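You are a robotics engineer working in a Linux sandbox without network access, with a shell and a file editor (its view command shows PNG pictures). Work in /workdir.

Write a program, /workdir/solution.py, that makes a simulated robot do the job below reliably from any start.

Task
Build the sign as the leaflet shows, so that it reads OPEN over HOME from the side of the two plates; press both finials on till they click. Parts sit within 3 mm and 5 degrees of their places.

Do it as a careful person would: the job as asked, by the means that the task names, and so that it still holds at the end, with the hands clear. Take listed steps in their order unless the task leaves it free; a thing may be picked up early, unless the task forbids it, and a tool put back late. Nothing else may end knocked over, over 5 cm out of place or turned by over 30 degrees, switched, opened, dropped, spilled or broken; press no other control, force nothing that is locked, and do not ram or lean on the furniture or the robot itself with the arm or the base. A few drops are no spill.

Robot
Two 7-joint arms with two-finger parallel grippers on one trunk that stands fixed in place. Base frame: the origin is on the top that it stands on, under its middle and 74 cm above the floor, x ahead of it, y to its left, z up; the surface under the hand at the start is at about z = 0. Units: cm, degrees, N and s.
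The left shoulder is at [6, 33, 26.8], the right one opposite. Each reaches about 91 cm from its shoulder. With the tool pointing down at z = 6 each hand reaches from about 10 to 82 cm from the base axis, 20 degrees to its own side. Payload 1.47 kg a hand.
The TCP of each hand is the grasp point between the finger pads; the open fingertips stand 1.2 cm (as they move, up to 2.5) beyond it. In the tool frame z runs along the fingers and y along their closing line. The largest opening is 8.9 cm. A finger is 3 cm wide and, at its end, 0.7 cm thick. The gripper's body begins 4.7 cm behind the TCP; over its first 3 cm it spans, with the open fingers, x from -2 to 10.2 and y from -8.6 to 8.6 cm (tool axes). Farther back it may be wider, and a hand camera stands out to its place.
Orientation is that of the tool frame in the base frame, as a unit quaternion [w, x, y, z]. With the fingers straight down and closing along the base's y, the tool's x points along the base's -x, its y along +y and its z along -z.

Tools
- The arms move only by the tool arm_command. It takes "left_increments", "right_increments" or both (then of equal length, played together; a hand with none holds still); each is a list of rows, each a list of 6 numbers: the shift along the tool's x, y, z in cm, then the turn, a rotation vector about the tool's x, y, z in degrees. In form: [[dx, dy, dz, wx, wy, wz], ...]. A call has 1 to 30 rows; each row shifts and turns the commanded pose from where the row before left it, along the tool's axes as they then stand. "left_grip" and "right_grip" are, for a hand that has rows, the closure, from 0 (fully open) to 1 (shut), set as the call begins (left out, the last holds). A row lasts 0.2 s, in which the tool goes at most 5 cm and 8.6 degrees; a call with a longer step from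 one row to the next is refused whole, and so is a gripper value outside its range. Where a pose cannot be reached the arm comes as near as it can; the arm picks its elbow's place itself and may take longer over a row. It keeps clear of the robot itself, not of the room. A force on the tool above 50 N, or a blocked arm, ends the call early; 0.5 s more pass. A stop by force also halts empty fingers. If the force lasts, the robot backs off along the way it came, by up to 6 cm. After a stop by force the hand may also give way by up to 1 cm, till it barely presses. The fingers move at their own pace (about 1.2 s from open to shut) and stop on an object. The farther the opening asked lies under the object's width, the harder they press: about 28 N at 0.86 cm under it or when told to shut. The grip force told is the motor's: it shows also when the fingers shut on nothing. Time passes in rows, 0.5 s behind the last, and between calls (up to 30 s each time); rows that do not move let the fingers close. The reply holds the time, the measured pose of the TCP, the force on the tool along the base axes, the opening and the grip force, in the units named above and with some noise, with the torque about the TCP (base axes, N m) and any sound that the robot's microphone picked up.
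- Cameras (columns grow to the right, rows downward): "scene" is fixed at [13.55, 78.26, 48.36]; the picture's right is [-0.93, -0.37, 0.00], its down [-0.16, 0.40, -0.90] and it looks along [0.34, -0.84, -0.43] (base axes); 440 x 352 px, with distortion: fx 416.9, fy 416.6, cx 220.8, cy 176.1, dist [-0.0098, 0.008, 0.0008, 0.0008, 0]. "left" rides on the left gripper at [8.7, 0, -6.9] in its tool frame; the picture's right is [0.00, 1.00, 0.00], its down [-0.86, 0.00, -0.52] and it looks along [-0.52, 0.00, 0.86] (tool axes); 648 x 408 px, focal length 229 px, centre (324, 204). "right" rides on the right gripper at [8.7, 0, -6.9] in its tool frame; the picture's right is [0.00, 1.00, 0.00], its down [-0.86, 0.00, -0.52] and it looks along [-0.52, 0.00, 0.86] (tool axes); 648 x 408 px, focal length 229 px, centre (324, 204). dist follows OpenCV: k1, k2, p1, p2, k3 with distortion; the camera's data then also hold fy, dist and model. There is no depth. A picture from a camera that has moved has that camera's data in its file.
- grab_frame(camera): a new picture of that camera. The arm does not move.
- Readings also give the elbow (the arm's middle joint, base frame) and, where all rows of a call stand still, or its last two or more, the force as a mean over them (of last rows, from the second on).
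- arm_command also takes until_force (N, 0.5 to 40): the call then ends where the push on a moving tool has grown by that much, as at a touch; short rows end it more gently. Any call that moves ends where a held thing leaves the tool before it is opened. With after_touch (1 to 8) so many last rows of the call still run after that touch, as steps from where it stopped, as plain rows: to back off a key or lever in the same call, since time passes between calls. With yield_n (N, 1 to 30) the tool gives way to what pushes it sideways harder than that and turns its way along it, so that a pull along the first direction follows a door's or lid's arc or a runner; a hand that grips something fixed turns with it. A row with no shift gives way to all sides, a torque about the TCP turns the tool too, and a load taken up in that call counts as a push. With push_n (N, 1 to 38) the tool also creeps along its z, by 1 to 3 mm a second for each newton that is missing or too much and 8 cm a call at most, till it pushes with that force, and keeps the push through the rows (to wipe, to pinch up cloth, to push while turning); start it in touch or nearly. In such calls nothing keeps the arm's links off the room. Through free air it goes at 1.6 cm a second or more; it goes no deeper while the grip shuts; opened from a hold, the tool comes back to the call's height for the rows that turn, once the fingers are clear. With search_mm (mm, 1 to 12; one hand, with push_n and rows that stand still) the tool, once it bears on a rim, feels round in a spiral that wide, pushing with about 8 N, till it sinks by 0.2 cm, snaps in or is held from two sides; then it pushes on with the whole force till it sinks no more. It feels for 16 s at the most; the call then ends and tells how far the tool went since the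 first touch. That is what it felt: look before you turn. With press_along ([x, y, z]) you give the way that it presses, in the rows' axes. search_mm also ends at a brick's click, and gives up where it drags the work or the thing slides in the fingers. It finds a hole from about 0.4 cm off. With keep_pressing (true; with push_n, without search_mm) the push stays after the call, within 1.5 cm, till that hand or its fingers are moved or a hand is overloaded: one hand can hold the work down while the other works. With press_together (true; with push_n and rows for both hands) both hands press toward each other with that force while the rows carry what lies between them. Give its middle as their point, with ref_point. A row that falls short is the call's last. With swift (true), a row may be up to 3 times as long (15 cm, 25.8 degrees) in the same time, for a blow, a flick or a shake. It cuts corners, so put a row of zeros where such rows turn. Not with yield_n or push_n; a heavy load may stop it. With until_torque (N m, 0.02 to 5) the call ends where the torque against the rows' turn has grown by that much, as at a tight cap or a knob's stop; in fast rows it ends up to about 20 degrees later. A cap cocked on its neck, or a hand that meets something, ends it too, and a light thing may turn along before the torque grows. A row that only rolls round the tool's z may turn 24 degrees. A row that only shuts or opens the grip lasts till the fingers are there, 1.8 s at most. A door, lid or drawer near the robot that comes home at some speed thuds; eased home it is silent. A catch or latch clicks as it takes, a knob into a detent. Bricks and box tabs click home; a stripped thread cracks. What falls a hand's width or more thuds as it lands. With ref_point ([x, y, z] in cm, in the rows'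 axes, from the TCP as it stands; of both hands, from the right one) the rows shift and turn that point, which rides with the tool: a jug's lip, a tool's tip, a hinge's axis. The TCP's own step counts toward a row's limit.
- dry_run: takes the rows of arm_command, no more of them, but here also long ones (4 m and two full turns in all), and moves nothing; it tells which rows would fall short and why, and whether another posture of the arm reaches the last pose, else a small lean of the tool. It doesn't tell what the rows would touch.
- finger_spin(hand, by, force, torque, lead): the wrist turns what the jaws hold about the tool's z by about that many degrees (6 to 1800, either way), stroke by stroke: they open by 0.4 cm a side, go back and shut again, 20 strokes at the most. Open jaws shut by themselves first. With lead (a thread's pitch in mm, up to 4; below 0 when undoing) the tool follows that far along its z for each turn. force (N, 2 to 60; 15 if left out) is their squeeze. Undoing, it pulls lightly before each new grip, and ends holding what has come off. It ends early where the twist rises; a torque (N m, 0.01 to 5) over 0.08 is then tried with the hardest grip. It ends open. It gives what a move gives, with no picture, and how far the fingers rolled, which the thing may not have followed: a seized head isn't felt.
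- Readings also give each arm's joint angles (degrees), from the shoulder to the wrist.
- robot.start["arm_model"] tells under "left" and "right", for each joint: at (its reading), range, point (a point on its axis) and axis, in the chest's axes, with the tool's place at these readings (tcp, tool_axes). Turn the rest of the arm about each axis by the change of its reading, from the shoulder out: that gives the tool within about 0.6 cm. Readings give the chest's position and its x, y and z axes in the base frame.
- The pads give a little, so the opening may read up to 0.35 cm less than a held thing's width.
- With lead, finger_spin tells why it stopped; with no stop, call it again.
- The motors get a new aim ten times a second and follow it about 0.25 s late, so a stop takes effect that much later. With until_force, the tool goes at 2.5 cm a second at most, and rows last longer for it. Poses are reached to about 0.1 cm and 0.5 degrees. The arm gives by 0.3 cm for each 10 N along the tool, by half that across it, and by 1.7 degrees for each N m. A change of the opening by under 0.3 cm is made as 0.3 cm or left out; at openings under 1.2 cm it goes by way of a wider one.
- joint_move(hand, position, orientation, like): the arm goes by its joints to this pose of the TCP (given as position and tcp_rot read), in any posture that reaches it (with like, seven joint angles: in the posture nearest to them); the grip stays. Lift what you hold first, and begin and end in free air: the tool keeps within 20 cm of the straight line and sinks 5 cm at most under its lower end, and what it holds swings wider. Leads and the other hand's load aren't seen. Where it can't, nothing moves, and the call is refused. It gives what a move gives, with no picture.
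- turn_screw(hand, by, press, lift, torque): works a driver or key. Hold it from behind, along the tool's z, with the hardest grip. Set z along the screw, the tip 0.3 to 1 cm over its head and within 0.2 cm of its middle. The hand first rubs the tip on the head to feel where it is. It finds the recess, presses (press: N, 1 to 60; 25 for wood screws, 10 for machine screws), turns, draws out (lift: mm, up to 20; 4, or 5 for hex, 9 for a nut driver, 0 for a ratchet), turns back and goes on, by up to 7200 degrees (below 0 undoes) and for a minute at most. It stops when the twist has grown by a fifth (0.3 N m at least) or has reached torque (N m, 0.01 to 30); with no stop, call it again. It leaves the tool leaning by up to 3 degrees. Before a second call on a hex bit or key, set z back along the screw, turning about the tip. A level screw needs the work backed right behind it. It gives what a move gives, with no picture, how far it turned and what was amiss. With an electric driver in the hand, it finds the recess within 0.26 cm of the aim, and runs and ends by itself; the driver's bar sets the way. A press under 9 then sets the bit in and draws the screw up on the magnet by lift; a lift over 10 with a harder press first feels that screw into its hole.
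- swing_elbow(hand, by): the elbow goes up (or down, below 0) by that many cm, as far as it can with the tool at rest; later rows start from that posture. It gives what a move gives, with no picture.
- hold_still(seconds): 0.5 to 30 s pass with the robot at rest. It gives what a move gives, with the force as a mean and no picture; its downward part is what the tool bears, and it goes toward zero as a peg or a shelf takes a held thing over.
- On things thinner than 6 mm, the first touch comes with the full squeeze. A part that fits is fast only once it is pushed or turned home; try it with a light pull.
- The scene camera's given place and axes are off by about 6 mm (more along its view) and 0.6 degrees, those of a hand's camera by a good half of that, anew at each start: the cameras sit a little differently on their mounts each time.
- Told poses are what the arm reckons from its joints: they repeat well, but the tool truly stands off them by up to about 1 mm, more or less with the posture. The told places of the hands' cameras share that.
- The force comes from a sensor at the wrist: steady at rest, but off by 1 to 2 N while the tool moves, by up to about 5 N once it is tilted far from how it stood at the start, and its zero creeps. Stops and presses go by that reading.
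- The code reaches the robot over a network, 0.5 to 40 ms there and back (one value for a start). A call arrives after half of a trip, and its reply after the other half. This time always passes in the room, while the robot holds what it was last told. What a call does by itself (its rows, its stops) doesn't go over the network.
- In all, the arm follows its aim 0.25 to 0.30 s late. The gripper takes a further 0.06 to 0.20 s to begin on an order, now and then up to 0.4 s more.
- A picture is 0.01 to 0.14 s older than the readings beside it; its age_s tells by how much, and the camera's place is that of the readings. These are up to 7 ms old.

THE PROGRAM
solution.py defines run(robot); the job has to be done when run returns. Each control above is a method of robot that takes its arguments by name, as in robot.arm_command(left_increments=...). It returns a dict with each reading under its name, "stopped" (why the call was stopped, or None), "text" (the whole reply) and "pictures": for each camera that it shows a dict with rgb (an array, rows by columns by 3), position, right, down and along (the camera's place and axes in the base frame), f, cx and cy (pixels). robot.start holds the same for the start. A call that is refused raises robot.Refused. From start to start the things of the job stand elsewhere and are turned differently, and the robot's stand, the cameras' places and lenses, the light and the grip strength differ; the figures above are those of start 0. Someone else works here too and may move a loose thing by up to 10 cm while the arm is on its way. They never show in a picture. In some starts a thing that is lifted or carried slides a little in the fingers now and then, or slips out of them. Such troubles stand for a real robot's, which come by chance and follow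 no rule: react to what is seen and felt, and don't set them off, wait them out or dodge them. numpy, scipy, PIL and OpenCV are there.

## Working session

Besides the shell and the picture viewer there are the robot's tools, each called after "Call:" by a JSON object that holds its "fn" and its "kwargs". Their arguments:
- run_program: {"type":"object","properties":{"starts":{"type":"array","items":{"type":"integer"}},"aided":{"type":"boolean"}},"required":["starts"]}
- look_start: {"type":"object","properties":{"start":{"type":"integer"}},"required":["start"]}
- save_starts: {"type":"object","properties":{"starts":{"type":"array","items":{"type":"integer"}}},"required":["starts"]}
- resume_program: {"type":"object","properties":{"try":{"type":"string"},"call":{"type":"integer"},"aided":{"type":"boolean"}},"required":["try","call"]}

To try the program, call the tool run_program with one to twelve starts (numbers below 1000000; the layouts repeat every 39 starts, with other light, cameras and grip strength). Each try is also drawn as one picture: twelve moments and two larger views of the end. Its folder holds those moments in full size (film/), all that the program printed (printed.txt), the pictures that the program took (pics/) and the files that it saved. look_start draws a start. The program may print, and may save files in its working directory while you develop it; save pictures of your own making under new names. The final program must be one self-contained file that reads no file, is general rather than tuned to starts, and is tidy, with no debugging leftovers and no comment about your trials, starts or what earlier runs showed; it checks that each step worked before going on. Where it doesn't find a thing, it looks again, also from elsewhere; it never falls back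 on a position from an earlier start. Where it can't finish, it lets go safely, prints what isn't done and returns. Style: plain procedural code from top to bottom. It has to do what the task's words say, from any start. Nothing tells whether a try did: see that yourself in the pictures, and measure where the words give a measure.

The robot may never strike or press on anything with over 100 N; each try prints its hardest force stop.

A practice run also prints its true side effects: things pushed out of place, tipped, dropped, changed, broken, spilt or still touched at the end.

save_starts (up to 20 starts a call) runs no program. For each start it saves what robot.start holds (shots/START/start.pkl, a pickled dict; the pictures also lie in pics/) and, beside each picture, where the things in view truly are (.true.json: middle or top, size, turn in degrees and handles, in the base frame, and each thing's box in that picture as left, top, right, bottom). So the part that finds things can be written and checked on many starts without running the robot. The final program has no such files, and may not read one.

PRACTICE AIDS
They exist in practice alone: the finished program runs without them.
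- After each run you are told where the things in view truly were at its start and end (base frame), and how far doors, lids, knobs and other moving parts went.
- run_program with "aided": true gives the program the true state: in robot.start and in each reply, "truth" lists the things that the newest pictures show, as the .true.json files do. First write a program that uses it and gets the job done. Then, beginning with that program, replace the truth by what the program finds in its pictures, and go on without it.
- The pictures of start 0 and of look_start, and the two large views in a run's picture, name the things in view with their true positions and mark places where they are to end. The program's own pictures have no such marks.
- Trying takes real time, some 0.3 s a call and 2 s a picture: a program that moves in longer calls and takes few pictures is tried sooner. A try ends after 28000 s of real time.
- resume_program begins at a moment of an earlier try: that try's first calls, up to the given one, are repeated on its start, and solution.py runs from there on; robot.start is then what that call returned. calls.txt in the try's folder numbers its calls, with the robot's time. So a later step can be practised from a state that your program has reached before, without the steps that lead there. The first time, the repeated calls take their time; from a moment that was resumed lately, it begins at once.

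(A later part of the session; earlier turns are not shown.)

```bash
cd /workdir && cat src/e_arm.py src/f_move.py
```

```text
# ---------------------------------------------------------------- arm kinematics

def other(hand):
    return HANDS[1 - HANDS.index(hand)]


def joints(hand):
    return np.array(state["reading"][hand + "_joint angles"], float)


def tool(hand):
    w, x, y, z = state["reading"][hand + "_tcp_rot"]
    T = shift(*state["reading"][hand + "_position"])
    T[:3, :3] = Rotation.from_quat([x, y, z, w]).as_matrix()
    return moved(T, state["bias"][hand])


def gap_of(hand):
    return state["reading"][hand + "_finger_gap"]


def chain(hand, q):
    """Joint points, joint axes and tool poses for rows of joint angles."""
    model = state["arm_model"][hand]
    angles = np.radians(np.atleast_2d(q) - model["at"])
    R, t = np.tile(np.eye(3), (len(angles), 1, 1)), np.tile(state["chest"], (len(angles), 1))
    points, axes = [], []
    for angle, axis, point in zip(angles.T, unit(np.array(model["axis"])), np.array(model["point"])):
        points.append(R @ point + t)
        axes.append(R @ axis)
        K = np.cross(np.eye(3), axis)
        R = R @ (np.eye(3) + np.sin(angle)[:, None, None] * K + (1 - np.cos(angle))[:, None, None] * (K @ K))
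        t = points[-1] - R @ point
    T = np.tile(np.eye(4), (len(angles), 1, 1))
    T[:, :3, :3], T[:, :3, 3] = R @ np.array(model["tool_axes"]).T, R @ model["tcp"] + t
    return np.stack(points, 1), np.stack(axes, 1), T


def converge(hand, goals, q, free=(1, 1, 1, 1, 1, 1, 1), rounds=14):
    """Damped least squares from q to the goal poses; gives the angles and which arrived."""
    q = np.array(np.atleast_2d(q), float)
    for _ in range(rounds):
        points, axes, T = chain(hand, q)
        miss = goals[..., :3, :3] @ T[:, :3, :3].transpose(0, 2, 1)
        spin = np.stack([miss[:, 2, 1] - miss[:, 1, 2], miss[:, 0, 2] - miss[:, 2, 0],
                         miss[:, 1, 0] - miss[:, 0, 1]], 1) / 2
        angle = np.arctan2(length(spin), (np.trace(miss, axis1=1, axis2=2) - 1) / 2)
        error = np.c_[(goals[..., :3, 3] - T[:, :3, 3]) / 30, unit(spin) * angle[:, None]]
        J = np.concatenate([np.cross(axes, T[:, None, :3, 3] - points) / 30, axes], 2) * np.array(free)[:, None]
        step = (J @ np.linalg.solve(J.transpose(0, 2, 1) @ J + 2e-3 * np.eye(6), error[..., None]))[..., 0]
        q += np.degrees(step * np.minimum(1, 0.5 / (abs(step).max(1, keepdims=True) + 1e-9)))
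    return q, length(error) < 2e-3


def awkwardness(hand, q):
    """A cost of postures: low with the elbow up and the joints far from their ends."""
    low, high = np.array(state["arm_model"][hand]["range"]).T
    room = np.minimum(q - low, high - q)
    cost = (abs(q[:, 2]) / 60 + abs(q[:, 4]) / 200 + np.clip(1 - room / 22, 0, 1).sum(1) * 2
            + np.clip(1 - abs(q[:, 5]) / 20, 0, 1) + np.clip(-q[:, 1] - 60, 0, 99) / 15)
    return np.where((room > (8, 8, 8, 5, 8, 8, 9)).all(1), cost, np.inf)


def postures(hand, goals):
    """For each goal pose, several postures that reach it and their costs (inf where none does)."""
    offset = goals[:, :3, 3] - state["chest"] - state["arm_model"][hand]["point"][0]
    base = heading(offset.T) * state["arm_model"][hand]["axis"][0][2]
    seeds = np.array([(-swivel, -10, swivel, 125, wrist, 60, 0) for swivel in (0, -30, 30)
                      for wrist in (0, -75, 75)], float)
    q = np.tile(seeds, (len(goals), 1))
    q[:, 0] += np.repeat(base, len(seeds))
    goals = np.repeat(goals, len(seeds), 0)
    q, arrived = converge(hand, goals, q, (1, 1, 0, 1, 1, 1, 1), 26)
    q[:, 6] = (q[:, 6] + 180) % 360 - 180
    cost = np.where(arrived, awkwardness(hand, q), np.inf)
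    return q.reshape(-1, len(seeds), 7), cost.reshape(-1, len(seeds))


# ---------------------------------------------------------------- clearance
# An obstacle is a box with rounded edges: (pose of its middle, half sizes, radius).

def block(frame, xs, ys, zs, radius=0.0):
    low, high = np.array([xs, ys, zs], float).T
    return frame @ shift(*(low + high) / 2), (high - low) / 2, radius


TABLE = block(np.eye(4), (-100, 200), (-200, 200), (-50, 0))


def distances(points, obstacles):
    """From each point to the nearest obstacle."""
    nearest = np.full(points.shape[:-1], 30.0)
    flat = points.reshape(-1, 3)
    low, high = flat.min(0), flat.max(0)
    for pose, half, radius in obstacles:
        centre, extent = pose[:3, 3], abs(pose[:3, :3]) @ half + radius + 12
        if (centre + extent > low).all() and (centre - extent < high).all():
            d = abs((flat - centre) @ pose[:3, :3]) - half
            beyond = np.maximum(d, 0)
            d = np.sqrt(np.einsum("ij,ij->i", beyond, beyond)) + np.minimum(np.maximum(np.maximum(
                d[:, 0], d[:, 1]), d[:, 2]), 0)
            nearest = np.minimum(nearest, d.reshape(nearest.shape) - radius)
    return nearest


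def fill(hulls, spacing):
    """Points that span convex pieces."""
    points = list(hulls)
    for hull in hulls:
        a, b = (hull[i] for i in np.triu_indices(len(hull), 1))
        steps = np.linspace(0, 1, int(length(a - b).max() / spacing) + 2)[:, None, None]
        points.append((a + steps * (b - a)).reshape(-1, 3))
    points = np.concatenate(points)
    return points[np.unique(np.round(points / spacing * 1.2), axis=0, return_index=True)[1]]


@lru_cache(None)
def hand_points(gap):
    """Points of the whole hand in tool axes, and the room that each should keep."""
    body, *fingers = gripper_hulls(gap)
    near = np.r_[np.concatenate(fingers), fill(fingers, 0.9)]
    far = [body, np.r_[corners((-3, 3), (-5, 5), (-9,)), corners((-3.5, 3.5), (-4, 4), (-15,))],
           corners((-5.6, -3), (-1.8, 1.8), (-8.1, -11.9)), corners((7.3, 10.4), (-1.4, 1.4), (-6.5, -9.7)),
           np.array([(3.5, 0, -12.5), (8, 0, -9.5)])]
    far = np.r_[np.concatenate(far), fill(far, 1.8)]
    points = np.r_[near, far]
    return points, np.interp(-points[:, 2], (2, 5, 7), (0.0, 0.1, 0.5))


def arm_balls(hand, q):
    """Middles and radii of balls that cover the arm from the shoulder to the flange."""
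    points, axes, T = chain(hand, q)
    shoulder, upper, elbow, wrist, flange = (points[:, j] for j in (0, 2, 3, 4, 6))
    side, back = axes[:, 1], -T[:, :3, 2]
    balls = [(shoulder, 5.5), (shoulder + 6.5 * side, 5.5), (0.7 * shoulder + 0.3 * upper + 6 * side, 5.5),
             (0.5 * shoulder + 0.5 * upper + 2 * side, 5.5), (0.25 * shoulder + 0.75 * upper, 5.5), (elbow, 9)]
    balls += [(elbow + k * (wrist - elbow), radius) for k, radius in ((0.3, 7.5), (0.55, 6), (0.8, 6), (1, 6))]
    balls += [(flange + k * back, 4.3) for k in (10, 6, 2)]
    return np.stack([middle for middle, _ in balls], 1), np.array([radius for _, radius in balls])


def robot_obstacles():
    """The camera mast between the arms, and the arms' columns."""
    origin = np.eye(4)
    found = [block(origin, (-1.5, 1.5), (-1.5, 1.5), (0, 5.5), 3), block(origin, (-11, 8.5), (-2.8, 2.8), (8, 12)),
             block(shift(z=10) @ turn(y=-12), (-2, 2), (-1.8, 1.8), (0, 70))]
    for hand in HANDS:
        foot = shift(*state["arm_model"][hand]["point"][0][:2])
        found += [block(foot, (0, 0), (0, 0), (0, 24), 4.7), block(foot, (-4.6, 4.6), (-4.6, 4.6), (0, 0), 1.2),
                  block(foot, (-8.5, -4), (-2.5, 2.5), (2, 6))]
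    return found


def idle_obstacles(hand, q):
    middles, radii = arm_balls(hand, q)
    T = chain(hand, q)[2][0]
    return ([(shift(*middle), np.zeros(3), radius) for middle, radius in zip(middles[0], radii)]
            + [block(T, (-5.6, 10.4), (-8.6, 8.6), (-15, 2.5))])


def reserved_for(hand, alone=False):
    """The wide berth that the robot gives to the hand's own column and to the other arm."""
    column = block(shift(*state["arm_model"][hand]["point"][0][:2]), (0, 0), (0, 0), (12, 24), 9.0)
    idle = idle_obstacles(other(hand), PARK if alone else joints(other(hand)))
    return [column] + [(pose, half, radius + (9 if i < 2 else 4)) for i, (pose, half, radius) in enumerate(idle)]


def room_obstacles():
    """The leaflet, the wall behind it, and the space left to other people's things on both sides."""
    leaflet, (right, left) = state["leaflet"], state["sides"]
    if leaflet is None:
        return [block(np.eye(4), (20, 150), (-150, 150), (0, 26))]
    square = shift(*leaflet[:2, 3])
    return [block(leaflet @ turn(x=-LEAFLET_LEAN), (-21.3, 21.3), (-0.3, 12), (-8, LEAFLET_FACE)),
            block(square, (21, 60), (-150, 150), (0, 150)),
            block(square, (-40, 21), (-150, right), (0, 17)), block(square, (-12, 21), (-150, -64), (0, 36)),
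            block(square, (-29, 21), (left, 150), (0, 7.5)), block(square, (-32, 21), (70, 150), (0, 30)),
            block(square, (0, 21), (51, 150), (0, 38))]


def part_obstacles(kind, pose):
    width, depth, height = SIZE[kind]
    if kind == "finial":
        return [block(pose, (0, 0), (0, 0), (1.0, BALL[2]), BALL_RADIUS + 0.1)]
    if kind in GLYPHS:
        return [block(pose, (-2.2, 2.2), (-0.9, 0.9), (0, FOOT)), block(pose, (-2.1, 2.1), (-0.7, 0.7), (0, height))]
    return [block(pose, (-width / 2, width / 2), (-depth / 2, depth / 2), (0, height))]


def obstacles_for(hand, but=None, alone=False):
    """All that this hand has to keep clear of, save the table and the part but."""
    found = room_obstacles() + robot_obstacles()
    found += idle_obstacles(other(hand), PARK if alone else joints(other(hand)))
    for part in state["parts"]:
        if part is not but and part["pose"] is not None:
            found += part_obstacles(part["kind"], part["pose"])
    return found


@lru_cache(None)
def part_points(kind):
    width, depth, height = SIZE[kind]
    return fill([corners((-width / 2, width / 2), (-depth / 2, depth / 2), (0, height))], 1.2)


def placed(poses, points):
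    return points @ poses[:, :3, :3].transpose(0, 2, 1) + poses[:, None, :3, 3]


def hand_room(poses, gap, obstacles):
    points, margins = hand_points(round(gap, 1))
    return (distances(placed(poses, points), obstacles) - margins).min(1)


def arm_room(hand, q, gap, obstacles):
    """The least room of the arm's links to the obstacles, and of the hand to its own upper arm."""
    middles, radii = arm_balls(hand, q)
    room = (distances(middles[:, 4:], obstacles) - radii[4:]).min(1)
    points = placed(chain(hand, q)[2], hand_points(round(gap, 1))[0][::5])
    points = np.concatenate([points, middles[:, 9:]], 1)
    own = length(points[:, :, None] - middles[:, None, :4]) - radii[:4]
    own[:, -4:] -= radii[9:, None]
    return np.minimum(room, own.min((1, 2)))



def berth(hand, q, gap, reserved):
    """How far postures keep out of the reserved space."""
    middles, radii = arm_balls(hand, q)
    return np.minimum(hand_room(chain(hand, q)[2], gap, reserved),
                      (distances(middles[:, 6:], reserved[1:]) - radii[6:]).min(1))


def doubt(hand, q, gap):
    """A cost of postures that the robot may refuse, or near those that it didn't get to."""
    cost = 1.5 * np.clip(1 - berth(hand, q, gap, reserved_for(hand, alone=True)), 0, None)
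    for which, posture in state["missed"]:
        cost += 20 * (which == hand) * (abs(q - posture).max(1) < 12)
    return cost

# ---------------------------------------------------------------- moving

PARK = np.array([-50.0, -35, 0, 120, 0, 95, -40])
FULL_GAP = 8.88


def call(control, **arguments):
    state["reading"] = getattr(state["robot"], control)(**arguments)
    return state["reading"]


def closure(gap):
    return float(np.interp(gap, (0, 1.81, 3.59, 5.27, FULL_GAP), (1, 0.8, 0.6, 0.4, 0)))


def rows_between(start, end, step, swing=8.0):
    """Rows that lead the tool along the straight line from one pose to another."""
    way, spin = end[:3, 3] - start[:3, 3], rotvec(inv(start) @ end)
    n = max(1, int(np.ceil(max(length(way) / step, length(spin) / swing))))
    return [[*map(float, (start @ turn(*spin * i / n))[:3, :3].T @ way / n), *map(float, spin / n)]
            for i in range(n)]


def play(hand, rows, gap=None, **options):
    """Plays rows; tells whether they all ran."""
    if gap is not None:
        options[hand + "_grip"] = closure(gap)
    for i in range(0, len(rows), 30):
        if call("arm_command", **{hand + "_increments": rows[i:i + 30]}, **options)["stopped"]:
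            return False
    return True


def glide(hand, goal, step=3.0, gap=None, **options):
    """Moves the tool straight to a pose; tells whether it got there."""
    ran = play(hand, rows_between(tool(hand), goal, step), gap, **options)
    return ran and length(tool(hand)[:3, 3] - goal[:3, 3]) < 0.5 and length(rotvec(inv(goal) @ tool(hand))) < 2.5


def set_gap(hand, gap):
    if abs(gap_of(hand) - gap) > 0.2:
        play(hand, [[0.0] * 6], gap)


def way_room(hand, waypoints, obstacles, reserved):
    """The room to the obstacles and to the reserved space along straight lines in joint space."""
    q = np.concatenate([np.linspace(a, b, int(abs(b - a)[:6].max() / 2.5 + abs(b - a)[6] / 10) + 2)
                        for a, b in zip(waypoints, waypoints[1:])])
    poses, gap = chain(hand, q)[2], gap_of(hand)
    room = np.minimum(hand_room(poses, gap, obstacles), arm_room(hand, q, gap, obstacles))
    if state["held"].get(hand):
        kind, in_hand = state["held"][hand]
        room = np.minimum(room, distances(placed(poses @ in_hand, part_points(kind)), obstacles).min(1))
    return room, berth(hand, q[np.r_[0:len(q):3, -1]], gap, reserved)


def ways(hand, start, end):
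    """Ever higher and more roundabout ways between two postures."""
    yield [start, end]
    ends = np.array([start, end])
    poses, lifts = chain(hand, ends)[2], [ends]
    for height in (22, 28, 34, 42):
        raised = poses.copy()
        raised[:, 2, 3] = np.maximum(raised[:, 2, 3], height)
        lifted, arrived = converge(hand, raised, ends)
        usable = arrived & np.isfinite(awkwardness(hand, lifted))
        a, b = np.where(usable[:, None], lifted, lifts[-1])
        lifts.append(np.array([a, b]))
        yield from ([start, a, end], [start, b, end], [start, a, b, end])
    for _ in range(60):
        a, b = lifts[state["dice"].integers(len(lifts))]
        via = a + state["dice"].random() * (b - a) + state["dice"].normal(size=7) * (15, 15, 10, 20, 20, 25, 40)
        if np.isfinite(awkwardness(hand, via[None])[0]):
            yield [start, a, via, b, end]


def clear_ways(hand, end):
    """The roomy ways to a posture, and last the best of the tight ones."""
    obstacles, reserved, tight = obstacles_for(hand) + [TABLE], reserved_for(hand), []
    for waypoints in ways(hand, joints(hand), end):
        room, spare = way_room(hand, waypoints, obstacles, reserved)
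        lack = min(0, spare[0], spare[-1]) - spare.min()
        if room.min() > min(3.0, room[0] - 0.3, room[-1] - 0.3) and lack < 0.5:
            yield waypoints
        elif room.min() > 0.3:
            tight.append((min(room.min(), 3) - max(lack, 0), waypoints))
    if tight:
        yield max(tight, key=lambda way: way[0])[1]


def legs(hand, a, b):
    """Cuts a line in joint space into legs along which the tool goes fairly straight."""
    path = chain(hand, np.linspace(a, b, 11))[2][:, :3, 3]
    chord = np.linspace(path[0], path[-1], 11)
    if length(path - chord).max() < 14 and path[:, 2].min() > min(path[0, 2], path[-1, 2]) - 3.5:
        return [b] if abs(b - a).max() > 0.5 else []
    return legs(hand, a, (a + b) / 2) + legs(hand, (a + b) / 2, b)


def follow(hand, waypoints):
    for a, b in zip(waypoints, waypoints[1:]):
        for leg in legs(hand, a, b):
            pose = chain(hand, leg)[2][0]
            x, y, z, w = Rotation.from_matrix(pose[:3, :3]).as_quat().tolist()
            if call("joint_move", hand=hand, position=pose[:3, 3].tolist(), orientation=[w, x, y, z],
                    like=leg.tolist())["stopped"]:
                return False
    return True


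def travel(hand, q):
    """Takes the arm to a posture through free air; tells whether it arrived."""
    for attempt in range(3):
        waypoints = next(islice(clear_ways(hand, q), 2 * attempt, None), None)
        if waypoints is None:
            break
        try:
            return follow(hand, waypoints)
        except state["robot"].Refused:
            continue
    state["missed"].append((hand, q))
    return False


def parked(hand):
    return abs(joints(hand) - PARK)[:6].max() < 10


def park(hand):
    return parked(hand) or travel(hand, np.r_[PARK[:6], joints(hand)[6]])


def withdraw(hand, distance=7.0):
    """Draws the hand out from among the parts by the freest straight way."""
    start, obstacles, choices = tool(hand), obstacles_for(hand) + [TABLE], []
    for share in np.linspace(0, 1, 5):
        out = unit(share * UP - (1 - share) * start[:3, 2]) * distance
        poses = np.array([moved(start, k * out) for k in (0.1, 0.2, 0.35, 0.5, 0.75, 1)])
        q, arrived = converge(hand, poses, np.tile(joints(hand), (len(poses), 1)))
        room = np.minimum(hand_room(poses, gap_of(hand), obstacles), arm_room(hand, q, gap_of(hand), obstacles))
        choices.append((min(room.min(), 0.3) * 10 + room[-1] - 5 * (~arrived).sum(), poses[-1]))
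    return glide(hand, max(choices, key=lambda choice: choice[0])[1], 1.5)


def look(hand):
    view = make_view(hand, state["robot"].grab_frame(camera=hand)["pictures"][hand], gap_of(hand))
    state["bias"][hand] = state["bias"][hand] + view["tool"][:3, 3] - tool(hand)[:3, 3]
    return view


def viewpoint(point, azimuth, height, lean, turns):
    """The hand and posture from which a camera best sees a point from about this side."""
    options = np.array([(a, b, c) for a in turns for b in (0, 15, 30) for c in (0, 7, 14)], float)
    goals = np.array([shift(*point) @ turn(z=azimuth + a) @ turn(y=-lean - b) @ shift(z=height + c) @ DOWN
                      for a, b, c in options])
    penalties = np.c_[abs((options[:, 0] + 90) % 180 - 90), options[:, 1:]] @ (1 / 40, 1 / 20, 1 / 7)
    best = None, None, np.inf
    for hand in HANDS:
        obstacles = obstacles_for(hand, alone=True)
        blocking = [box for box in obstacles if distances(point[None], [box])[0] > 0.2]
        blocked = hidden((goals @ MOUNT)[:, :3, 3], point, blocking)
        room = np.where(hand_room(goals, FULL_GAP, obstacles + [TABLE]) > 2, 0, np.inf)
        q, cost = postures(hand, goals)
        q, cost = q.reshape(-1, 7), (cost + (penalties + 3 * blocked + room)[:, None]).ravel()
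        q, cost = q[np.argsort(cost)[:60]], np.sort(cost)[:60]
        cost += np.where(arm_room(hand, q, FULL_GAP, obstacles + [TABLE]) > 2, 0, np.inf)
        cost += doubt(hand, q, FULL_GAP) + 0.5 * ((hand == "left") != (point[1] > 0))
        if cost.min() < best[2]:
            best = hand, q[cost.argmin()], cost.min()
    return best[:2]


def visit(viewpoints):
    """Takes a picture from each of the viewpoints that can be reached."""
    views = []
    for hand in sorted(HANDS, key=parked):
        stops = [q for which, q in viewpoints if which == hand]
        if stops and park(other(hand)):
            set_gap(hand, FULL_GAP)
            while stops:
                if travel(hand, stops.pop(np.argmin([abs(q - joints(hand)).max() for q in stops]))):
                    views.append(look(hand))
    return views
```

```bash
cd /workdir && cat src/g_plan.py src/h_look.py
```

```text
# ---------------------------------------------------------------- planning

SLOT_DEPTH = 1.6
JAW_PLAY, RELEASE_PLAY = 1.4, 0.6


def holds(kind):
    """Ways to hold a part: closing axis, spot, width, how far the fingers reach down it, cost."""
    if kind in GLYPHS:
        return [(1, (0, 0, 5), GLYPH_THICKNESS, 3.2, 0), (0, (0, 0, 5), 4.1, 3.6, 4)]
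    if kind == "post":
        return [(1, (0, 0, z), 1.8, 2.5, abs(z - 6) / 5) for z in (4.5, 6, 7.8)]
    if kind == "finial":
        return [(1, BALL, 2 * BALL_RADIUS, 2.5, 0)]
    if kind == "rail":
        return [(1, (x, 0, 1.1), 3.4, 1.8, abs(x) / 4) for x in (0, -6.2, 6.2)]
    side = SIZE[kind][0] / 2 - 2
    return [(1, (x, 0, 2), 1.6, 1.1, abs(x) / 3) for x in (0, -side, side)]


def grips_for(kind, pose):
    """Tool poses that grip a part where it rests, with their widths and costs."""
    found = []
    top = apply(pose, part_points(kind))[:, 2].max()
    for axis, spot, width, depth, cost in holds(kind):
        if abs(pose[2, axis]) > 0.3:
            continue
        low = max(0.25, top - depth)
        level = shift(*apply(pose, spot)[:2], low) @ turn(z=heading(pose[:3, axis]) - 90)
        for lean in (0, 15, -15, 30, -30, 45, -45, 60, -60):
            side = np.sign(lean or 1) * 1.55
            corner = level @ shift(x=side * (1 - abs(lean) / 45)) @ turn(y=lean) @ shift(x=-side, z=fingertip(width))
            found += [(corner @ DOWN @ turn(z=flip), width, cost + (lean / 35) ** 2) for flip in (0, 180)]
    return [np.array(column) for column in zip(*found)]


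def approaches(hand, poses, outs, gaps, obstacles, loads=None):
    """For tool poses and the shifts that lead away from them: the postures at the outer ends
    and their costs. loads holds the points of what is carried along the way."""
    shifts = np.tile(np.eye(4), (len(poses), 1, 1))
    room = np.full(len(poses), 30.0)
    for share in (0, 0.1, 0.3, 0.6, 1):
        shifts[:, :3, 3] = share * outs
        for gap in np.unique(gaps):
            chosen = (gaps == gap) & (room > 0.1)
            if chosen.any():
                room[chosen] = np.minimum(room[chosen], hand_room((shifts @ poses)[chosen], gap, obstacles))
        if loads is not None:
            room = np.minimum(room, distances(loads + share * outs[:, None], obstacles).min(1) + 0.3)
    points, margins = hand_points(2.0)
    room = np.minimum(room, placed(poses, points[margins > 0.4])[..., 2].min(1) - 1)
    best, costs, clear = np.zeros((len(poses), 7)), np.full(len(poses), np.inf), np.flatnonzero(room > 0.1)
    if len(clear):
        q, cost = postures(hand, poses[clear])
        index, seed = np.nonzero(np.isfinite(cost))
        if len(index):
            q, cost, index = q[index, seed], cost[index, seed], clear[index]
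            outer, arrived = converge(hand, (shifts @ poses)[index], q)
            arm = np.minimum(*(arm_room(hand, each, 3.0, obstacles + [TABLE]) for each in (q, outer)))
            cost = np.maximum(cost, awkwardness(hand, outer)) + np.where(arrived & (arm > 1), 0, np.inf)
            cost += np.clip(1 - arm / 4, 0, 1) * 2 + np.clip(1 - room[index], 0, 1) * 4
            cost += np.maximum(doubt(hand, q, 3.0), doubt(hand, outer, 3.0))
            for i in np.argsort(-cost):
                best[index[i]], costs[index[i]] = outer[i], cost[i]
    return best, costs


def pick_options(hand, part):
    """All grips of a part that this hand can take."""
    kind, pose = part["kind"], part["pose"]
    poses, widths, costs = (np.concatenate([column] * 2) for column in grips_for(kind, pose))
    outs = np.tile(UP * 8, (len(poses), 1))
    outs[len(poses) // 2:] = -poses[len(poses) // 2:, :3, 2] * 8 + UP
    costs[len(poses) // 2:] += 0.3
    load = np.tile(apply(pose, part_points(kind)), (len(poses), 1, 1))
    q, cost = approaches(hand, poses, outs, widths + JAW_PLAY, obstacles_for(hand, part, alone=True), load)
    options = [{"hand": hand, "grip": inv(pose) @ poses[i], "width": widths[i], "out": outs[i], "posture": q[i],
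                "cost": costs[i] + cost[i]} for i in np.flatnonzero(np.isfinite(cost))]
    return sorted(options, key=lambda option: option["cost"])


def put_options(hand, part, grips, widths, goals, rise):
    """For each grip the best of the goal poses: its index, the posture above it and a cost."""
    poses = (goals[None] @ grips[:, None]).reshape(-1, 4, 4)
    q, cost = approaches(hand, poses, np.tile(UP * rise, (len(poses), 1)),
                         np.repeat(widths, len(goals)) + RELEASE_PLAY, obstacles_for(hand, part, alone=True))
    cost = cost.reshape(len(grips), -1)
    best = np.arange(len(grips)), cost.argmin(1)
    return best[1], q.reshape(len(grips), -1, 7)[best], cost[best]


def turned_alike(kind, pose):
    count = SYMMETRY.get(kind, 1)
    return np.array([pose @ turn(z=360 * i / count) for i in range(count)])


def lean_cost(poses):
    return (np.degrees(np.arccos(np.clip(-poses[..., 2, 2], -1, 1))) / 40) ** 2


def plan_carry(part, goals, rise):
    """The best hand and grip to take a part to one of the goal poses, or None."""
    best = None
    for hand in HANDS:
        options = pick_options(hand, part)
        for option in options:
            option["cost"] += lean_cost(goals[0] @ option["grip"]) + 0.4 * parked(hand)
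        options.sort(key=lambda option: option["cost"])
        for i in range(0, len(options), 8):
            batch = options[i:i + 8]
            if best and batch[0]["cost"] + 0.5 > best["cost"]:
                break
            _, _, costs = put_options(hand, part, np.array([option["grip"] for option in batch]),
                                      np.array([option["width"] for option in batch]), goals, rise)
            for option, cost in zip(batch, costs):
                option["cost"] += cost
                if np.isfinite(cost) and (best is None or option["cost"] < best["cost"]):
                    best = option
    return best


def open_places(part):
    """Poses in which a part can be put down in the open, away from the sign."""
    plinth = state["parts"][0]["pose"]
    cells = np.dstack([GROUND, np.full(GROUND.shape[:2], 1.5)])[::4, ::4].reshape(-1, 3)
    offsets = cells - state["leaflet"][:3, 3]
    cells = cells[(cells[:, 0] > 14) & (offsets[:, 0] < -4) & (offsets[:, 1] > -28) & (offsets[:, 1] < 40)]
    room = distances(cells, obstacles_for("left", part, alone=True)) - max(SIZE[part["kind"]]) / 2
    room = np.minimum(room, distances(cells, part_obstacles("plinth", plinth)) - 4)
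    worth, places = np.minimum(room, 6) - length(cells - plinth[:3, 3]) / 30, []
    while len(places) < 8 * 12 and room[worth.argmax()] > 0.5 and np.isfinite(worth.max()):
        cell = cells[worth.argmax()]
        places += [shift(*cell[:2]) @ turn(z=yaw) @ usual_rest(part["kind"]) for yaw in range(0, 360, 30)]
        worth[length(cells - cell) < 9] = -np.inf
    return np.array(places)


def stopovers(part, goals, rise):
    """The places on the table from which a part is best carried on to one of the goal poses."""
    places, rest = open_places(part), usual_rest(part["kind"])
    grips, widths, costs = grips_for(part["kind"], rest)
    grips, onward = inv(rest) @ grips, np.full(len(places), np.inf)
    costs = costs + lean_cost(goals[0] @ grips)
    likely = np.argsort(costs)[:14]
    for hand in HANDS if len(places) else ():
        totals = costs[likely] + put_options(hand, part, grips[likely], widths[likely], goals, rise)[2]
        for total, i in sorted(zip(totals, likely))[:2]:
            if np.isfinite(total):
                _, picks = approaches(hand, places @ grips[i], np.tile(UP * 8, (len(places), 1)),
                                      np.full(len(places), widths[i] + JAW_PLAY), obstacles_for(hand, part, alone=True))
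                onward = np.minimum(onward, total + picks)
    best = np.argsort(onward)[:24]
    return places[best[onward[best] < onward.min(initial=99) + 3]]


# ---------------------------------------------------------------- looking round

# Places over the table, from the plinth, and the ways in which the camera faces there.
STATIONS = ((12, 32, 180), (12, 26, 60), (-2, 40, 110), (-16, 32, 160), (-14, 16, -110), (8, 8, 130),
            (-18, -4, 180), (10, -4, -60), (12, -26, -130), (-2, -30, -70), (-16, -24, -160), (-16, -8, -70))
GROUPS = (["rail"], ["day"], ["time"], ["post"], ["finial"], list(GLYPHS))


def find_plinth():
    """Finds the plinth and the leaflet behind it, from the start or else from high above."""
    plinth = state["parts"][0]
    views = [make_view(hand, state["reading"]["pictures"][hand], gap_of(hand)) for hand in HANDS]
    for y in (0, -35, 30, None):
        finds = [find for spot in likely_spots(votes(views, "wood", 3.0), "plinth", np.eye(4), 3)
                 for find in search("plinth", spot, np.eye(4), views, 2.0, 0.4) if find["match"][1] > 0.45]
        if finds:
            pose = max(finds, key=lambda find: find["match"][0])["pose"]
            leaflet, share = find_leaflet(views, pose)
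            if share > 0.35:
                plinth["pose"], state["leaflet"] = pose, leaflet
                return True
        if y is not None:
            views += visit([viewpoint(np.array([32.0, y, 0]), 0, 32, 0, (0, -30, 30))])
    return False


def tour(stations, middle, height):
    return visit([viewpoint(middle * (1, 1, 0) + (x, y, 0), azimuth, height, 0, (0, -30, 30))
                  for x, y, azimuth in stations])


def face_on(part):
    pose = part["pose"]
    return viewpoint(middle_of(part["kind"], pose)[:3, 3], heading(pose[:3, 1]), 13, 15, (0, -25, 25, 180, 155, 205))


def lost():
    return [part for part in state["parts"] if part["pose"] is None]


def identify(views, fallen):
    """Finds the lost parts in these views; letters that are in doubt get a look at their faces."""
    for kinds in GROUPS:
        parts = [part for part in lost() if part["kind"] in kinds]
        if parts:
            rests = rests_of(parts[0]["kind"]) if fallen else [usual_rest(parts[0]["kind"])]
            locate(parts, views, rests)
            doubtful = [part for part in parts if part["kind"] in GLYPHS and part["pose"] is not None and not part["sure"]]
            if doubtful:
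                views += visit([face_on(part) for part in doubtful])
                for part in doubtful:
                    part["pose"] = None
                locate([part for part in lost() if part["kind"] in kinds], views, rests)
    for part in state["parts"]:
        if part["pose"] is not None:
            y = middle_of(part["kind"], part["pose"])[1, 3] - state["leaflet"][1, 3]
            state["sides"] = min(state["sides"][0], y - 7), max(state["sides"][1], y + 5)
    return not lost()


def look_all_over(views, fallen):
    """Tours the table, from other sides each time, till all parts are found."""
    for turn_by, nearer in ((0, 0), (100, 8), (-100, 3)):
        stations = [(x - nearer, y, azimuth + turn_by) for x, y, azimuth in STATIONS]
        views += tour(stations, state["parts"][0]["pose"][:3, 3], 26)
        if not state["calibrated"] and {view["hand"] for view in views} == set(HANDS):
            calibrate(views, state["parts"][0])
            state["calibrated"] = True
        if identify(views, fallen):
            return True
    return False


def find_again(part, near, fallen):
    """Looks for a part that isn't where it was: first round that place, then all over."""
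    part["pose"] = None
    views = tour([(0, 0, azimuth) for azimuth in (0, 90, 180, 270)], near, 22)
    return identify(views, fallen) or look_all_over(views, True)


def rests_of(kind):
    """The ways in which a part can come to lie."""
    turns = [turn(y=90), np.eye(4)] if kind == "post" else [turn(y=85), np.eye(4)] if kind == "finial" else [
        np.eye(4), turn(x=90), turn(x=-90)]
    return [resting(kind, rotation) for rotation in turns]


def cover_for(part):
    """What may hide a part's edges."""
    return [box for each in state["parts"] if each is not part and each["pose"] is not None
            for box in part_obstacles(each["kind"], each["pose"])]


def still_there(part, view):
    """Refines a loose part's pose in a new view; tells whether it shows there."""
    kind, cover = part["kind"], cover_for(part)
    pose = refine(kind, part["pose"], [view], ON_TABLE / 3, middle_of(kind, part["pose"]), cover=cover)
    there = match(kind, pose, [view], cover)[1] > LEAST_MATCH[COLOUR[kind]] and tint(kind, pose, [view]) > 0.4
    if there:
        part["pose"] = pose
    return there


IN_HAND = np.array([0.2, 0.03, 0.1, 0.3, 1.5, 0.3])
SLID = np.array([0.6, 0.03, 0.6, 0.3, 8.0, 0.3])


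def see_held(hand, view):
    """Where the held part is in the hand. It may have slid or swung between the pads."""
    kind, expected = state["held"][hand]
    pads, cover = view["tool"] @ shift(z=1.5), cover_for(None)
    pose = refine(kind, view["tool"] @ expected, [view], IN_HAND, pads, cover=cover)
    slides, tried = np.mgrid[-2:2.01:0.2, -2:2.01:0.2].reshape(2, -1).T, []
    for angle in np.arange(-8, 9) * 26 / max(SIZE[kind]):
        swung = pads @ turn(y=angle) @ inv(pads) @ view["tool"] @ expected
        found, sought = agreement(view, kind, swung, "coarse", slides, cover, pads[:3, [0, 2]].T)
        tried.append((found.max() - 0.15 * sought, moved(swung, pads[:3, [0, 2]] @ slides[found.argmax()])))
    rival = refine(kind, max(tried, key=lambda entry: entry[0])[1], [view], SLID, pads, cover=cover)
    (evidence, share), (rival_evidence, rival_share) = (match(kind, each, [view], cover) for each in (pose, rival))
    if rival_share > share + 0.08 and rival_evidence > evidence + 25:
        pose = rival
        state["held"][hand] = kind, inv(view["tool"]) @ pose
    return inv(view["tool"]) @ pose


def see_sign(view, cover):
    """How the plinth and all that sits on it stand off their known places in this view, or None."""
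    plinth = state["parts"][0]
    models = [(part["kind"], part["pose"], cover + cover_for(part)) for part in [plinth] + state["seated"]]
    motion = fit_together(models, [view], np.array([0.3, 0.3, 0.1, 0.15, 0.15, 0.6]), plinth["pose"], (5, 3, 2, 2, 1.5))
    found, sought = np.sum([np.hstack(agreement(view, kind, motion @ pose, "fine", cover=boxes))
                            for kind, pose, boxes in models], 0)
    state["dbg"] = found, sought
    return motion if found > 0.4 * sought else None


def see_base(base, view, cover):
    """The pose of the plinth or the rail as this view shows it, or None. Their places are noted."""
    motion = see_sign(view, cover)
    if motion is None:
        return None
    plinth = state["parts"][0]
    shown, pose = motion @ plinth["pose"], motion @ base["pose"]
    if base is not plinth:
        pose = refine(base["kind"], pose, [view], np.array([0.1, 0.1, 0.03, 0.1, 0.1, 0.3]), reaches=(3, 2, 1.5),
                      cover=cover + cover_for(base))
        base["seat"] = levelled(inv(shown) @ pose, base["seat"][2, 3])
    move_sign(levelled(shown, 0))
    return pose


def levelled(pose, height):
    return shift(*pose[:2, 3], height) @ turn(z=heading(pose[:3, 0]))


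def move_sign(pose):
    state["parts"][0]["pose"] = pose
    for part in state["seated"]:
        part["pose"] = part["base"]["pose"] @ part["seat"]
```

```bash
cd /workdir && cat src/i_job.py dev/extra.py dev/hooks.py dev/ed.py dev/rp.py dev/t28.py dev/tp.py dev/t20.py
```

```text
# ---------------------------------------------------------------- handling parts

def holding(hand, width):
    return abs(gap_of(hand) - width) < 0.6 and state["reading"][hand + "_grasp_force"] > 5


def squared(in_hand):
    """A part's pose in the hand once the pads have centred it and turned it flat against them."""
    axis = in_hand[:3, abs(in_hand[1, :3]).argmax()]
    spin = np.degrees(np.cross(axis * np.sign(axis[1]), (0, 1, 0)))
    pose = shift(*in_hand[:3, 3]) @ turn(*spin) @ shift(*-in_hand[:3, 3]) @ in_hand
    return pose


def take(part, plan):
    """Grips a part and lifts it; tells whether it is in the hand."""
    hand, kind = plan["hand"], part["kind"]
    if not park(other(hand)):
        return False
    set_gap(hand, plan["width"] + JAW_PLAY)
    if not travel(hand, plan["posture"]):
        return False
    for share in (0.45, 0):
        if not still_there(part, look(hand)):
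            withdraw(hand)
            find_again(part, part["pose"][:3, 3], False)
            return False
        goal = part["pose"] @ plan["grip"]
        if not glide(hand, moved(goal, share * plan["out"]), 1.2, **({} if share else {"until_force": 6})):
            withdraw(hand)
            find_again(part, part["pose"][:3, 3], True)
            return False
    play(hand, [[0.0] * 6], 0)
    start = tool(hand)
    state["held"][hand] = kind, inv(moved(part["pose"] @ plan["grip"], UP * (start[2, 3] - goal[2, 3]))) @ part["pose"]
    part["pose"] = None
    if holding(hand, plan["width"]) and glide(hand, moved(start, plan["out"]), 1.5) and holding(hand, plan["width"]):
        see_held(hand, look(hand))
        return True
    drop_out(part, plan)
    return False


def drop_out(part, plan):
    """After a part has left the hand: opens it and looks for the part."""
    hand = plan["hand"]
    state["held"][hand] = None
    near = tool(hand)[:3, 3]
    set_gap(hand, plan["width"] + RELEASE_PLAY)
    withdraw(hand)
    find_again(part, near, True)


def bring(part, plan, goals, rise):
    """Carries the held part to above one of the goal poses; gives that pose, or None."""
    hand = plan["hand"]
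    grip = inv(state["held"][hand][1])
    (index,), (posture,), (cost,) = put_options(hand, part, grip[None], np.array([plan["width"]]), goals, rise)
    if np.isfinite(cost) and travel(hand, posture) and holding(hand, plan["width"]):
        return goals[index]
    return None


def let_go(part, plan, pose):
    hand = plan["hand"]
    set_gap(hand, plan["width"] + RELEASE_PLAY)
    state["held"][hand], part["pose"] = None, pose
    withdraw(hand)


def put_down(part, plan, places):
    """Sets the held part down at one of these places."""
    hand = plan["hand"]
    place = bring(part, plan, places, 4)
    if place is None:
        return False
    goal = place @ inv(see_held(hand, look(hand)))
    glide(hand, moved(goal, 0.7 * UP), 1.2)
    glide(hand, moved(goal, -0.4 * UP), 0.2, until_force=3)
    let_go(part, plan, place)
    return True


def aim(hand, step, seat):
    """The tool pose that seats the held part, as a new picture shows the part and its base."""
    view = look(hand)
    in_hand = see_held(hand, view)
    base = see_base(step["base"], view, part_obstacles(step["kind"], view["tool"] @ in_hand))
    return None if base is None else base @ seat @ inv(in_hand)


def above_seat(hand, goal):
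    return tool(hand)[2, 3] - goal[2, 3]


def feel_in(hand, step, seat):
    """Lowers the held part into its seat; tells whether it got there."""
    depth = step["depth"]
    for height in (1.3, 0.4, 0.12):
        goal = aim(hand, step, seat)
        if goal is None:
            return False
        glide(hand, moved(goal, (depth + height) * UP), 0.5)
    glide(hand, moved(goal, -0.4 * UP), 0.2, until_force=5)
    if above_seat(hand, goal) > depth - 0.4:
        play(hand, [[0.0] * 6] * 2, push_n=8, search_mm=3, press_along=(-tool(hand)[2, :3]).tolist())
    return above_seat(hand, goal) < depth - 0.4


def insert(part, plan, step):
    hand = plan["hand"]
    goal = bring(part, plan, step_goals(step), step["depth"] + 2.5)
    if goal is None:
        return False
    seat = inv(step["base"]["pose"]) @ goal
    for _ in range(3):
        if feel_in(hand, step, seat):
            part.update(base=step["base"], seat=seat)
            state["seated"].append(part)
            let_go(part, plan, step["base"]["pose"] @ seat)
            look(hand)
            return True
        glide(hand, moved(tool(hand), 1.5 * UP), 0.8)
    return False


# ---------------------------------------------------------------- the job

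def leaflet_steps():
    """For each step: the part, the base that takes it, its seat there and how deep it goes in."""
    plinth, rail = state["parts"][:2]
    row = shift(0, ROW_Y, SIZE["plinth"][2])
    top = shift(z=SIZE["rail"][2])
    pin = SIZE["post"][2] - SHOULDER
    steps = [(kind, plinth, row @ shift(x, 0, -SLOT_DEPTH), SLOT_DEPTH) for kind, x in zip("HOME", LETTER_X)]
    steps += [("post", plinth, row @ shift(x, 0, -SLOT_DEPTH), SLOT_DEPTH) for x in POST_X]
    steps += [("rail", plinth, row @ shift(z=SHOULDER - SLOT_DEPTH), pin)]
    steps += [("finial", rail, top @ shift(x), pin - top[2, 3]) for x in POST_X]
    steps += [(kind, rail, top @ shift(x, 0, -SLOT_DEPTH), SLOT_DEPTH) for kind, x in zip("OPEN", LETTER_X)]
    steps += [(kind, plinth, shift(x, PLATE_Y, 2.7) @ turn(x=17), 0.5) for kind, x in PLATE_X.items()]
    return [dict(zip(("kind", "base", "seat", "depth"), step)) for step in steps]


def step_goals(step):
    return turned_alike(step["kind"], step["base"]["pose"] @ step["seat"])


def build(step):
    """Does one step of the leaflet; tells whether it is done."""
    rise = step["depth"] + 2.5
    for _ in range(6):
        if lost():
            return False
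        parts = [part for part in state["parts"] if part["kind"] == step["kind"] and "seat" not in part]
        plan, part = min(((plan_carry(part, step_goals(step), rise), part) for part in parts),
                         key=lambda pair: pair[0]["cost"] if pair[0] else np.inf)
        if plan is None or plan["cost"] > 11:
            places = stopovers(part, step_goals(step), rise)
            leg = plan_carry(part, places, 4) if len(places) else None
            if leg:
                if take(part, leg) and not put_down(part, leg, places):
                    return False
                continue
        if plan is None:
            return False
        if take(part, plan):
            return insert(part, plan, step)
    return False


def run(robot):
    kinds = ["plinth", "rail", "day", "time", "post", "post", "finial", "finial", *"HOMEOPEN"]
    state.update(robot=robot, reading=robot.start, arm_model=robot.start["arm_model"],
                 chest=np.array(robot.start["chest position"]), leaflet=None, sides=(-44, 46), calibrated=False,
                 parts=[{"kind": kind, "pose": None} for kind in kinds], seated=[], held={}, missed=[],
                 dice=np.random.default_rng(0),
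                 camera_error=dict.fromkeys(HANDS, np.eye(4)), bias=dict.fromkeys(HANDS, np.zeros(3)))
    if not (find_plinth() and look_all_over([], False)):
        print("not found:", [part["kind"] for part in lost()])
        return
    for step in leaflet_steps():
        if not build(step):
            print("not done:", step["kind"])
            break
    for hand in HANDS:
        park(hand)


_feel_in = feel_in
def feel_in(hand, step, seat):
    if step["kind"] != "finial": return _feel_in(hand, step, seat)
    depth = step["depth"]
    for height in (1.3, 0.4):
        goal = aim(hand, step, seat)
        glide(hand, moved(goal, (depth + height) * UP), 0.5)
    goal = aim(hand, step, seat)
    for force in (3, 5, 8, 8, 8, 8):
        glide(hand, moved(goal, -0.8 * UP), 0.1, until_force=force)
        above_seat(hand, goal)
        see_held(hand, look(hand))
        if above_seat(hand, goal) < 0: break
    return True


# ================================================================ DEV HOOKS
import pickle, time, os, traceback
np.set_printoptions(legacy="1.25", precision=2, suppress=True, linewidth=220)
_log = open("log.txt", "w")
_n = [0]; _calls = []
def L(*a):
    print(_n[0], f"t{state['reading']['clock']:.0f} c{time.process_time():.0f}", *a, file=_log, flush=True)
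def _f(T): return f"{T[:3,3]}{rotvec(T).round(1)}"
class _R:
    def __init__(s, r): s._r = r; s.start = r.start; s.Refused = r.Refused
    def __getattr__(s, k):
        f = getattr(s._r, k)
        def g(**a):
            try: r = f(**a)
            except s.Refused as e:
                _n[0] += 1; L("REFUSED", k, e); raise
            _n[0] += 1
            if k != "dry_run": _calls.append((k, a, {x: y for x, y in r.items() if x not in ("pictures", "text", "truth")}, {c: {x: y for x, y in p.items() if x != "rgb"} for c, p in r.get("pictures", {}).items()}))
            if k == "dry_run": return r
            if "truth" in r: state["truth"] = r["truth"]
            if k != "grab_frame":
                h = a.get("hand") or ("left" if "left_increments" in a else "right")
                extra = [x for x in r["text"].split("\n") if any(w in x.lower() for w in ("sound", "click", "thud", "felt", "search", "slid", "heard"))]
                keys = {x: y for x, y in r.items() if x not in s.start and x not in ("pictures", "text", "truth", "stopped") and "mean force" not in x and "joints allow" not in x}
                if r["stopped"] or extra or keys or "until_force" in a or "push_n" in a:
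                    L("   ", k, h[0], {x: y for x, y in a.items() if "incr" not in x and x not in ("position", "orientation", "like", "hand")}, "stop:", r["stopped"] and r["stopped"][11:90], r[h + "_position"], "F", r[h + "_contact_force"], "gap", r[h + "_finger_gap"], extra, keys)
                open("texts.txt", "a").write(f"#{_n[0]} {k}\n{r['text']}\n")
            return r
        return g
def _wrap(name, show):
    f = globals()[name]
    def g(*a, **k):
        r = f(*a, **k)
        try:
            m = show(r, *a, **k)
            if m is not None: L(name, m)
        except Exception: L(name, "LOGERR", traceback.format_exc()[-300:])
        return r
    globals()[name] = g
def _snap(name):
    pickle.dump({k: v for k, v in state.items() if k not in ("robot", "truth")} | {"reading": {k: v for k, v in state["reading"].items() if k not in ("pictures", "truth")}}, open(name, "wb"))
os.makedirs("snap", exist_ok=True)
def _near(p):
    T = state.get("truth")
    if not T: return ""
    t = min(T, key=lambda t: length(np.array(t["centre"]) - p))
    return f"truth {t['name'][-8:]} d{np.array(t['centre']) - p} yaw {t['yaw']} tilt {t['tilt']}"
_wrap("look", lambda r, hand: _snap(f"snap/look{_n[0]:04d}.pkl"))
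_wrap("find_plinth", lambda r: (r, state["parts"][0]["pose"] is not None and _f(state["parts"][0]["pose"])))
_wrap("calibrate", lambda r, v, p: " ".join(_f(state["camera_error"][h]) for h in HANDS))
_wrap("locate", lambda r, parts, views, rests: f"{len(views)}v " + " ".join(p["kind"] + (" MISSING" if p["pose"] is None else f"{p['pose'][:3,3].round(1)}{p['dbg'][0]:.2f}/{p['dbg'][1]:.0f}") for p in parts))
_wrap("plan_carry", lambda r, part, goals, rise: part["kind"] + (" none" if r is None else f" {r['hand']} cost {r['cost']:.1f} grip {_f(r['grip'])} out {r['out']}"))
_wrap("stopovers", lambda r, *a: len(r))
_wrap("travel", lambda r, hand, q: None if r else f"FAILED {hand} {joints(hand)} -> {q}")
_wrap("still_there", lambda r, part, view: f"{r} {part['kind']} {match(part['kind'], part['pose'], [view], cover_for(part))[1]:.2f} {_f(part['pose'])} " + _near(middle_of(part["kind"], part["pose"])[:3, 3]))
_wrap("see_held", lambda r, hand, view: f"{match(state['held'][hand][0], view['tool'] @ r, [view])[1]:.2f} vs prior {(r[:3,3] - state['held'][hand][1][:3,3])}{rotvec(r @ inv(state['held'][hand][1]))} at {_f(r)} " + _near(middle_of(state['held'][hand][0], view['tool'] @ r)[:3, 3]))
_wrap("see_sign", lambda r, view, cover: f"{state['dbg'][0] / state['dbg'][1]:.2f} of {state['dbg'][1]:.0f} " + ("NONE" if r is None else _f(inv(state["parts"][0]["pose"]) @ r @ state["parts"][0]["pose"])))
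_wrap("see_base", lambda r, base, view, cover: None if r is None or "seat" not in base else _f(base["seat"]))
_wrap("aim", lambda r, hand, step, seat: None if r is None else f"miss {tool(hand)[:3,3] - r[:3,3]} {rotvec(tool(hand) @ inv(r))}")
_wrap("above_seat", lambda r, hand, goal: f"{tool(hand)[:3,3] - goal[:3,3]}")
for _name in ("take", "put_down", "insert"): _wrap(_name, lambda r, part, *a: f"{part['kind']} {r}")
_wrap("find_again", lambda r, part, near, fallen: f"{part['kind']} {r} near {near} fallen {fallen}")
_build = build
_step = [0]
def build(step):
    _step[0] += 1
    if _step[0] < FIRST: return True
    if _step[0] > LAST: return False
    _snap(f"snap/step{_step[0]:02d}.pkl"); L("=== STEP", _step[0], step["kind"])
    return _build(step)
_run = run
FIRST, LAST, RESUME, FIX = 1, 99, None, False
def run(robot):
    global find_plinth, look_all_over
    if RESUME:
        keep = find_plinth, look_all_over
        def find_plinth():
            global find_plinth, look_all_over
            old = pickle.loads(RESUME); _n[0] = RESUME_CALL
            state.update({k: v for k, v in old.items() if k != "reading"})
            for p in state["seated"]:
                if p["kind"] in ("rail", "post") and FIX: p["seat"][2, 3] -= 0.1
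            def look_all_over(*a):
                global look_all_over
                look_all_over = keep[1]; return True
            return True
    try: _run(_R(robot))
    except Exception: print(traceback.format_exc()[-900:])
    L("END"); _snap("snap/end.pkl"); pickle.dump(_calls, open("calls.pkl", "wb"))
def sub(f,a,b):
    f='/workdir/'+f; s=open(f).read(); assert s.count(a)==1,(f,a,s.count(a)); open(f,'w').write(s.replace(a,b))
def func(f,name,new):
    """replace a top-level function"""
    import re
    f='/workdir/'+f; s=open(f).read(); m=re.search(r'^def '+name+r'\(.*?(?=^\S|\Z)',s,re.S|re.M); assert m,name
    old=m.group(0); tail=old[len(old.rstrip('\n')):]
    open(f,'w').write(s[:m.start()]+(new.strip('\n')+tail if new else '')+s[m.end():])
from tp import *
def replay(run,n):
    """state and view at look n of a run"""
    d=f'/workdir/runs/{run}'; state.update(load(f'{d}/snap/look{n:04d}.pkl'))
    f=sorted(glob.glob(f'{d}/pics/*.json'),key=lambda f:int(f.split('/')[-1].split('_')[0]))[-len(looks(run)):][looks(run).index(n)]; hand=f.split('_')[-1][:-5]; p=json.load(open(f)); p['rgb']=cv2.imread(f[:-4]+'png')[:,:,::-1].copy()
    return make_view(hand,p,gap_of(hand))
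def looks(run): return sorted(int(f[-8:-4]) for f in glob.glob(f'/workdir/runs/{run}/snap/look*.pkl'))
from rp import *
R=sys.argv[1]; ims=[]
for n in map(int,sys.argv[2:]):
    v=replay(R,n); items=[(p['kind'],p['pose']) for p in state['parts'] if p['pose'] is not None]
    if state['held'].get(v['hand']): k,e=state['held'][v['hand']]; items.append((k,v['tool']@e))
    im=draw(v,items,2 if len(sys.argv)<5 else 1).copy(); cv2.putText(im,str(n),(5,20),0,.6,(0,0,255),2); ims.append(im)
tile(ims,1 if len(ims)<3 else 2,'/workdir/view/m.png')
from lib import *
from truth import truth
from sv import views_of
def lying(c,yaw,back,tilt=90):
    return shift(*c)@turn(z=yaw)@turn(y=-tilt)@shift(z=-back)@turn(z=180)
def pose_of(t,letter=None):
    n=t['name'];c=t['centre'];flat=shift(c[0],c[1],0)@turn(z=t['yaw'])
    if n=='sign plinth': return 'plinth',flat
    if n=='letter rail': return 'rail',flat
    if n=='day plate': return 'day',flat
    if n=='time plate': return 'time',flat
    if n=='sign post': return 'post',lying(c,t['yaw'],6.5)
    if n=='ball finial': return 'finial',lying([c[0],c[1],1.32],t['yaw'],1.7,85)
    if n=='sign leaflet': return 'leaflet',flat@shift(y=-9.65)
    if n=='block letter': return letter,flat
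def layout(s):
    s%=39
    lists=[json.load(open(f'/workdir/shots/{s}/pics/000_{c}.true.json'))['things'] for c in ('scene','left','right')]
    lists+=[load(f) for f in glob.glob(f'/workdir/runs/010_start{s}/truth*.pkl')]
    L=[[t for t in l if t['name']=='block letter'] for l in lists]
    best=max(L,key=len); seen={}
    for l in lists:
        for t in l: seen[(t['name'],tuple(t['centre']))]=t
    extra=[t for t in seen.values() if t['name']=='block letter' and t['centre'] not in [b['centre'] for b in best]]
    out=[pose_of(t) for t in seen.values() if t['name']!='block letter' and pose_of(t)]
    letters=best+extra; names='HOMEOPEN'
    if s==7: letters=best[:2]+extra+best[2:] if False else letters
    return out+[pose_of(t,k) for t,k in zip(letters,names)],len(best)
if __name__=='__main__':
    print([(s,len(layout(s)[0]),layout(s)[1]) for s in range(39) if layout(s)[1]!=8 or len(layout(s)[0])!=16])
from tp import *
S=list(map(int,sys.argv[1:])) or range(39)
LF=load('leaflets.pkl')
def steps(P):
    row=P@shift(0,ROW_Y,3)
    rail=row@shift(z=SHOULDER-SLOT_DEPTH)
    out=[(k,row@shift(x,0,-SLOT_DEPTH),4) for k,x in zip('HOME',LETTER_X)]
    out+=[('post',row@shift(x,0,-SLOT_DEPTH),4) for x in POST_X]
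    out+=[('rail',rail,5.5)]+[('finial',rail@shift(x,0,2.2),4) for x in POST_X]
    out+=[(k,rail@shift(x,0,2.2-SLOT_DEPTH),4) for k,x in zip('OPEN',LETTER_X)]
    out+=[(k,P@shift(x,PLATE_Y,2.7)@turn(x=17),3) for k,x in PLATE_X.items()]
    return out
for s in S:
    reset(); L,_=layout(s); st=load(f'/workdir/shots/{s}/start.pkl'); t=time.time()
    state.update(arm_model=st['arm_model'],chest=np.array([0,0,26.8]),reading=st,held={},leaflet=LF[s])
    state['parts']=[{'kind':k,'pose':T} for k,T in L if k!='leaflet']
    P=dict(L)['plinth']; o=[]; ys=[middle_of(p['kind'],p['pose'])[1,3]-LF[s][1,3] for p in state['parts']]; state['sides']=[min(-44,min(ys)-7),max(46,max(ys)+5)]
    for k,G,rise in steps(P):
        c=[p for p in state['parts'] if p['kind']==k and not p.get('done')]
        if not c: continue
        pl=[(plan_carry(p,turned_alike(k,G),rise),p) for p in c]
        b,p=min(pl,key=lambda x:x[0]['cost'] if x[0] else 1e9)
        if b: 
            T=p['pose']@b['grip']; o.append(f"{k[:2]}{b['hand'][0]}{b['cost']:.0f}")
        else: o.append(f"{k[:2]}!({','.join(str(len(pick_options(h,p))) for h in HANDS)})")
        if not b or b['cost']>10:
            t1=time.time(); W=stopovers(p,turned_alike(k,G),rise); b1=plan_carry(p,W,4) if len(W) else None
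            if b1:
                i=put_options(b1['hand'],p,b1['grip'][None],np.array([b1['width']]),W,4)[0][0]; p['pose']=W[i]; b2=plan_carry(p,turned_alike(k,G),rise)
                o[-1]+=f"[{b1['hand'][0]}{b1['cost']:.0f}>{b2['hand'][0]+str(round(b2['cost'])) if b2 else 'NO'} {time.time()-t1:.0f}s]"
            else: o[-1]+=f'[NO {len(W)}]'
        p['pose']=G; p['done']=1
    print(s,round(time.time()-t),P[:2,3].round(),' '.join(x for x in o if '[' in x),flush=True)
```

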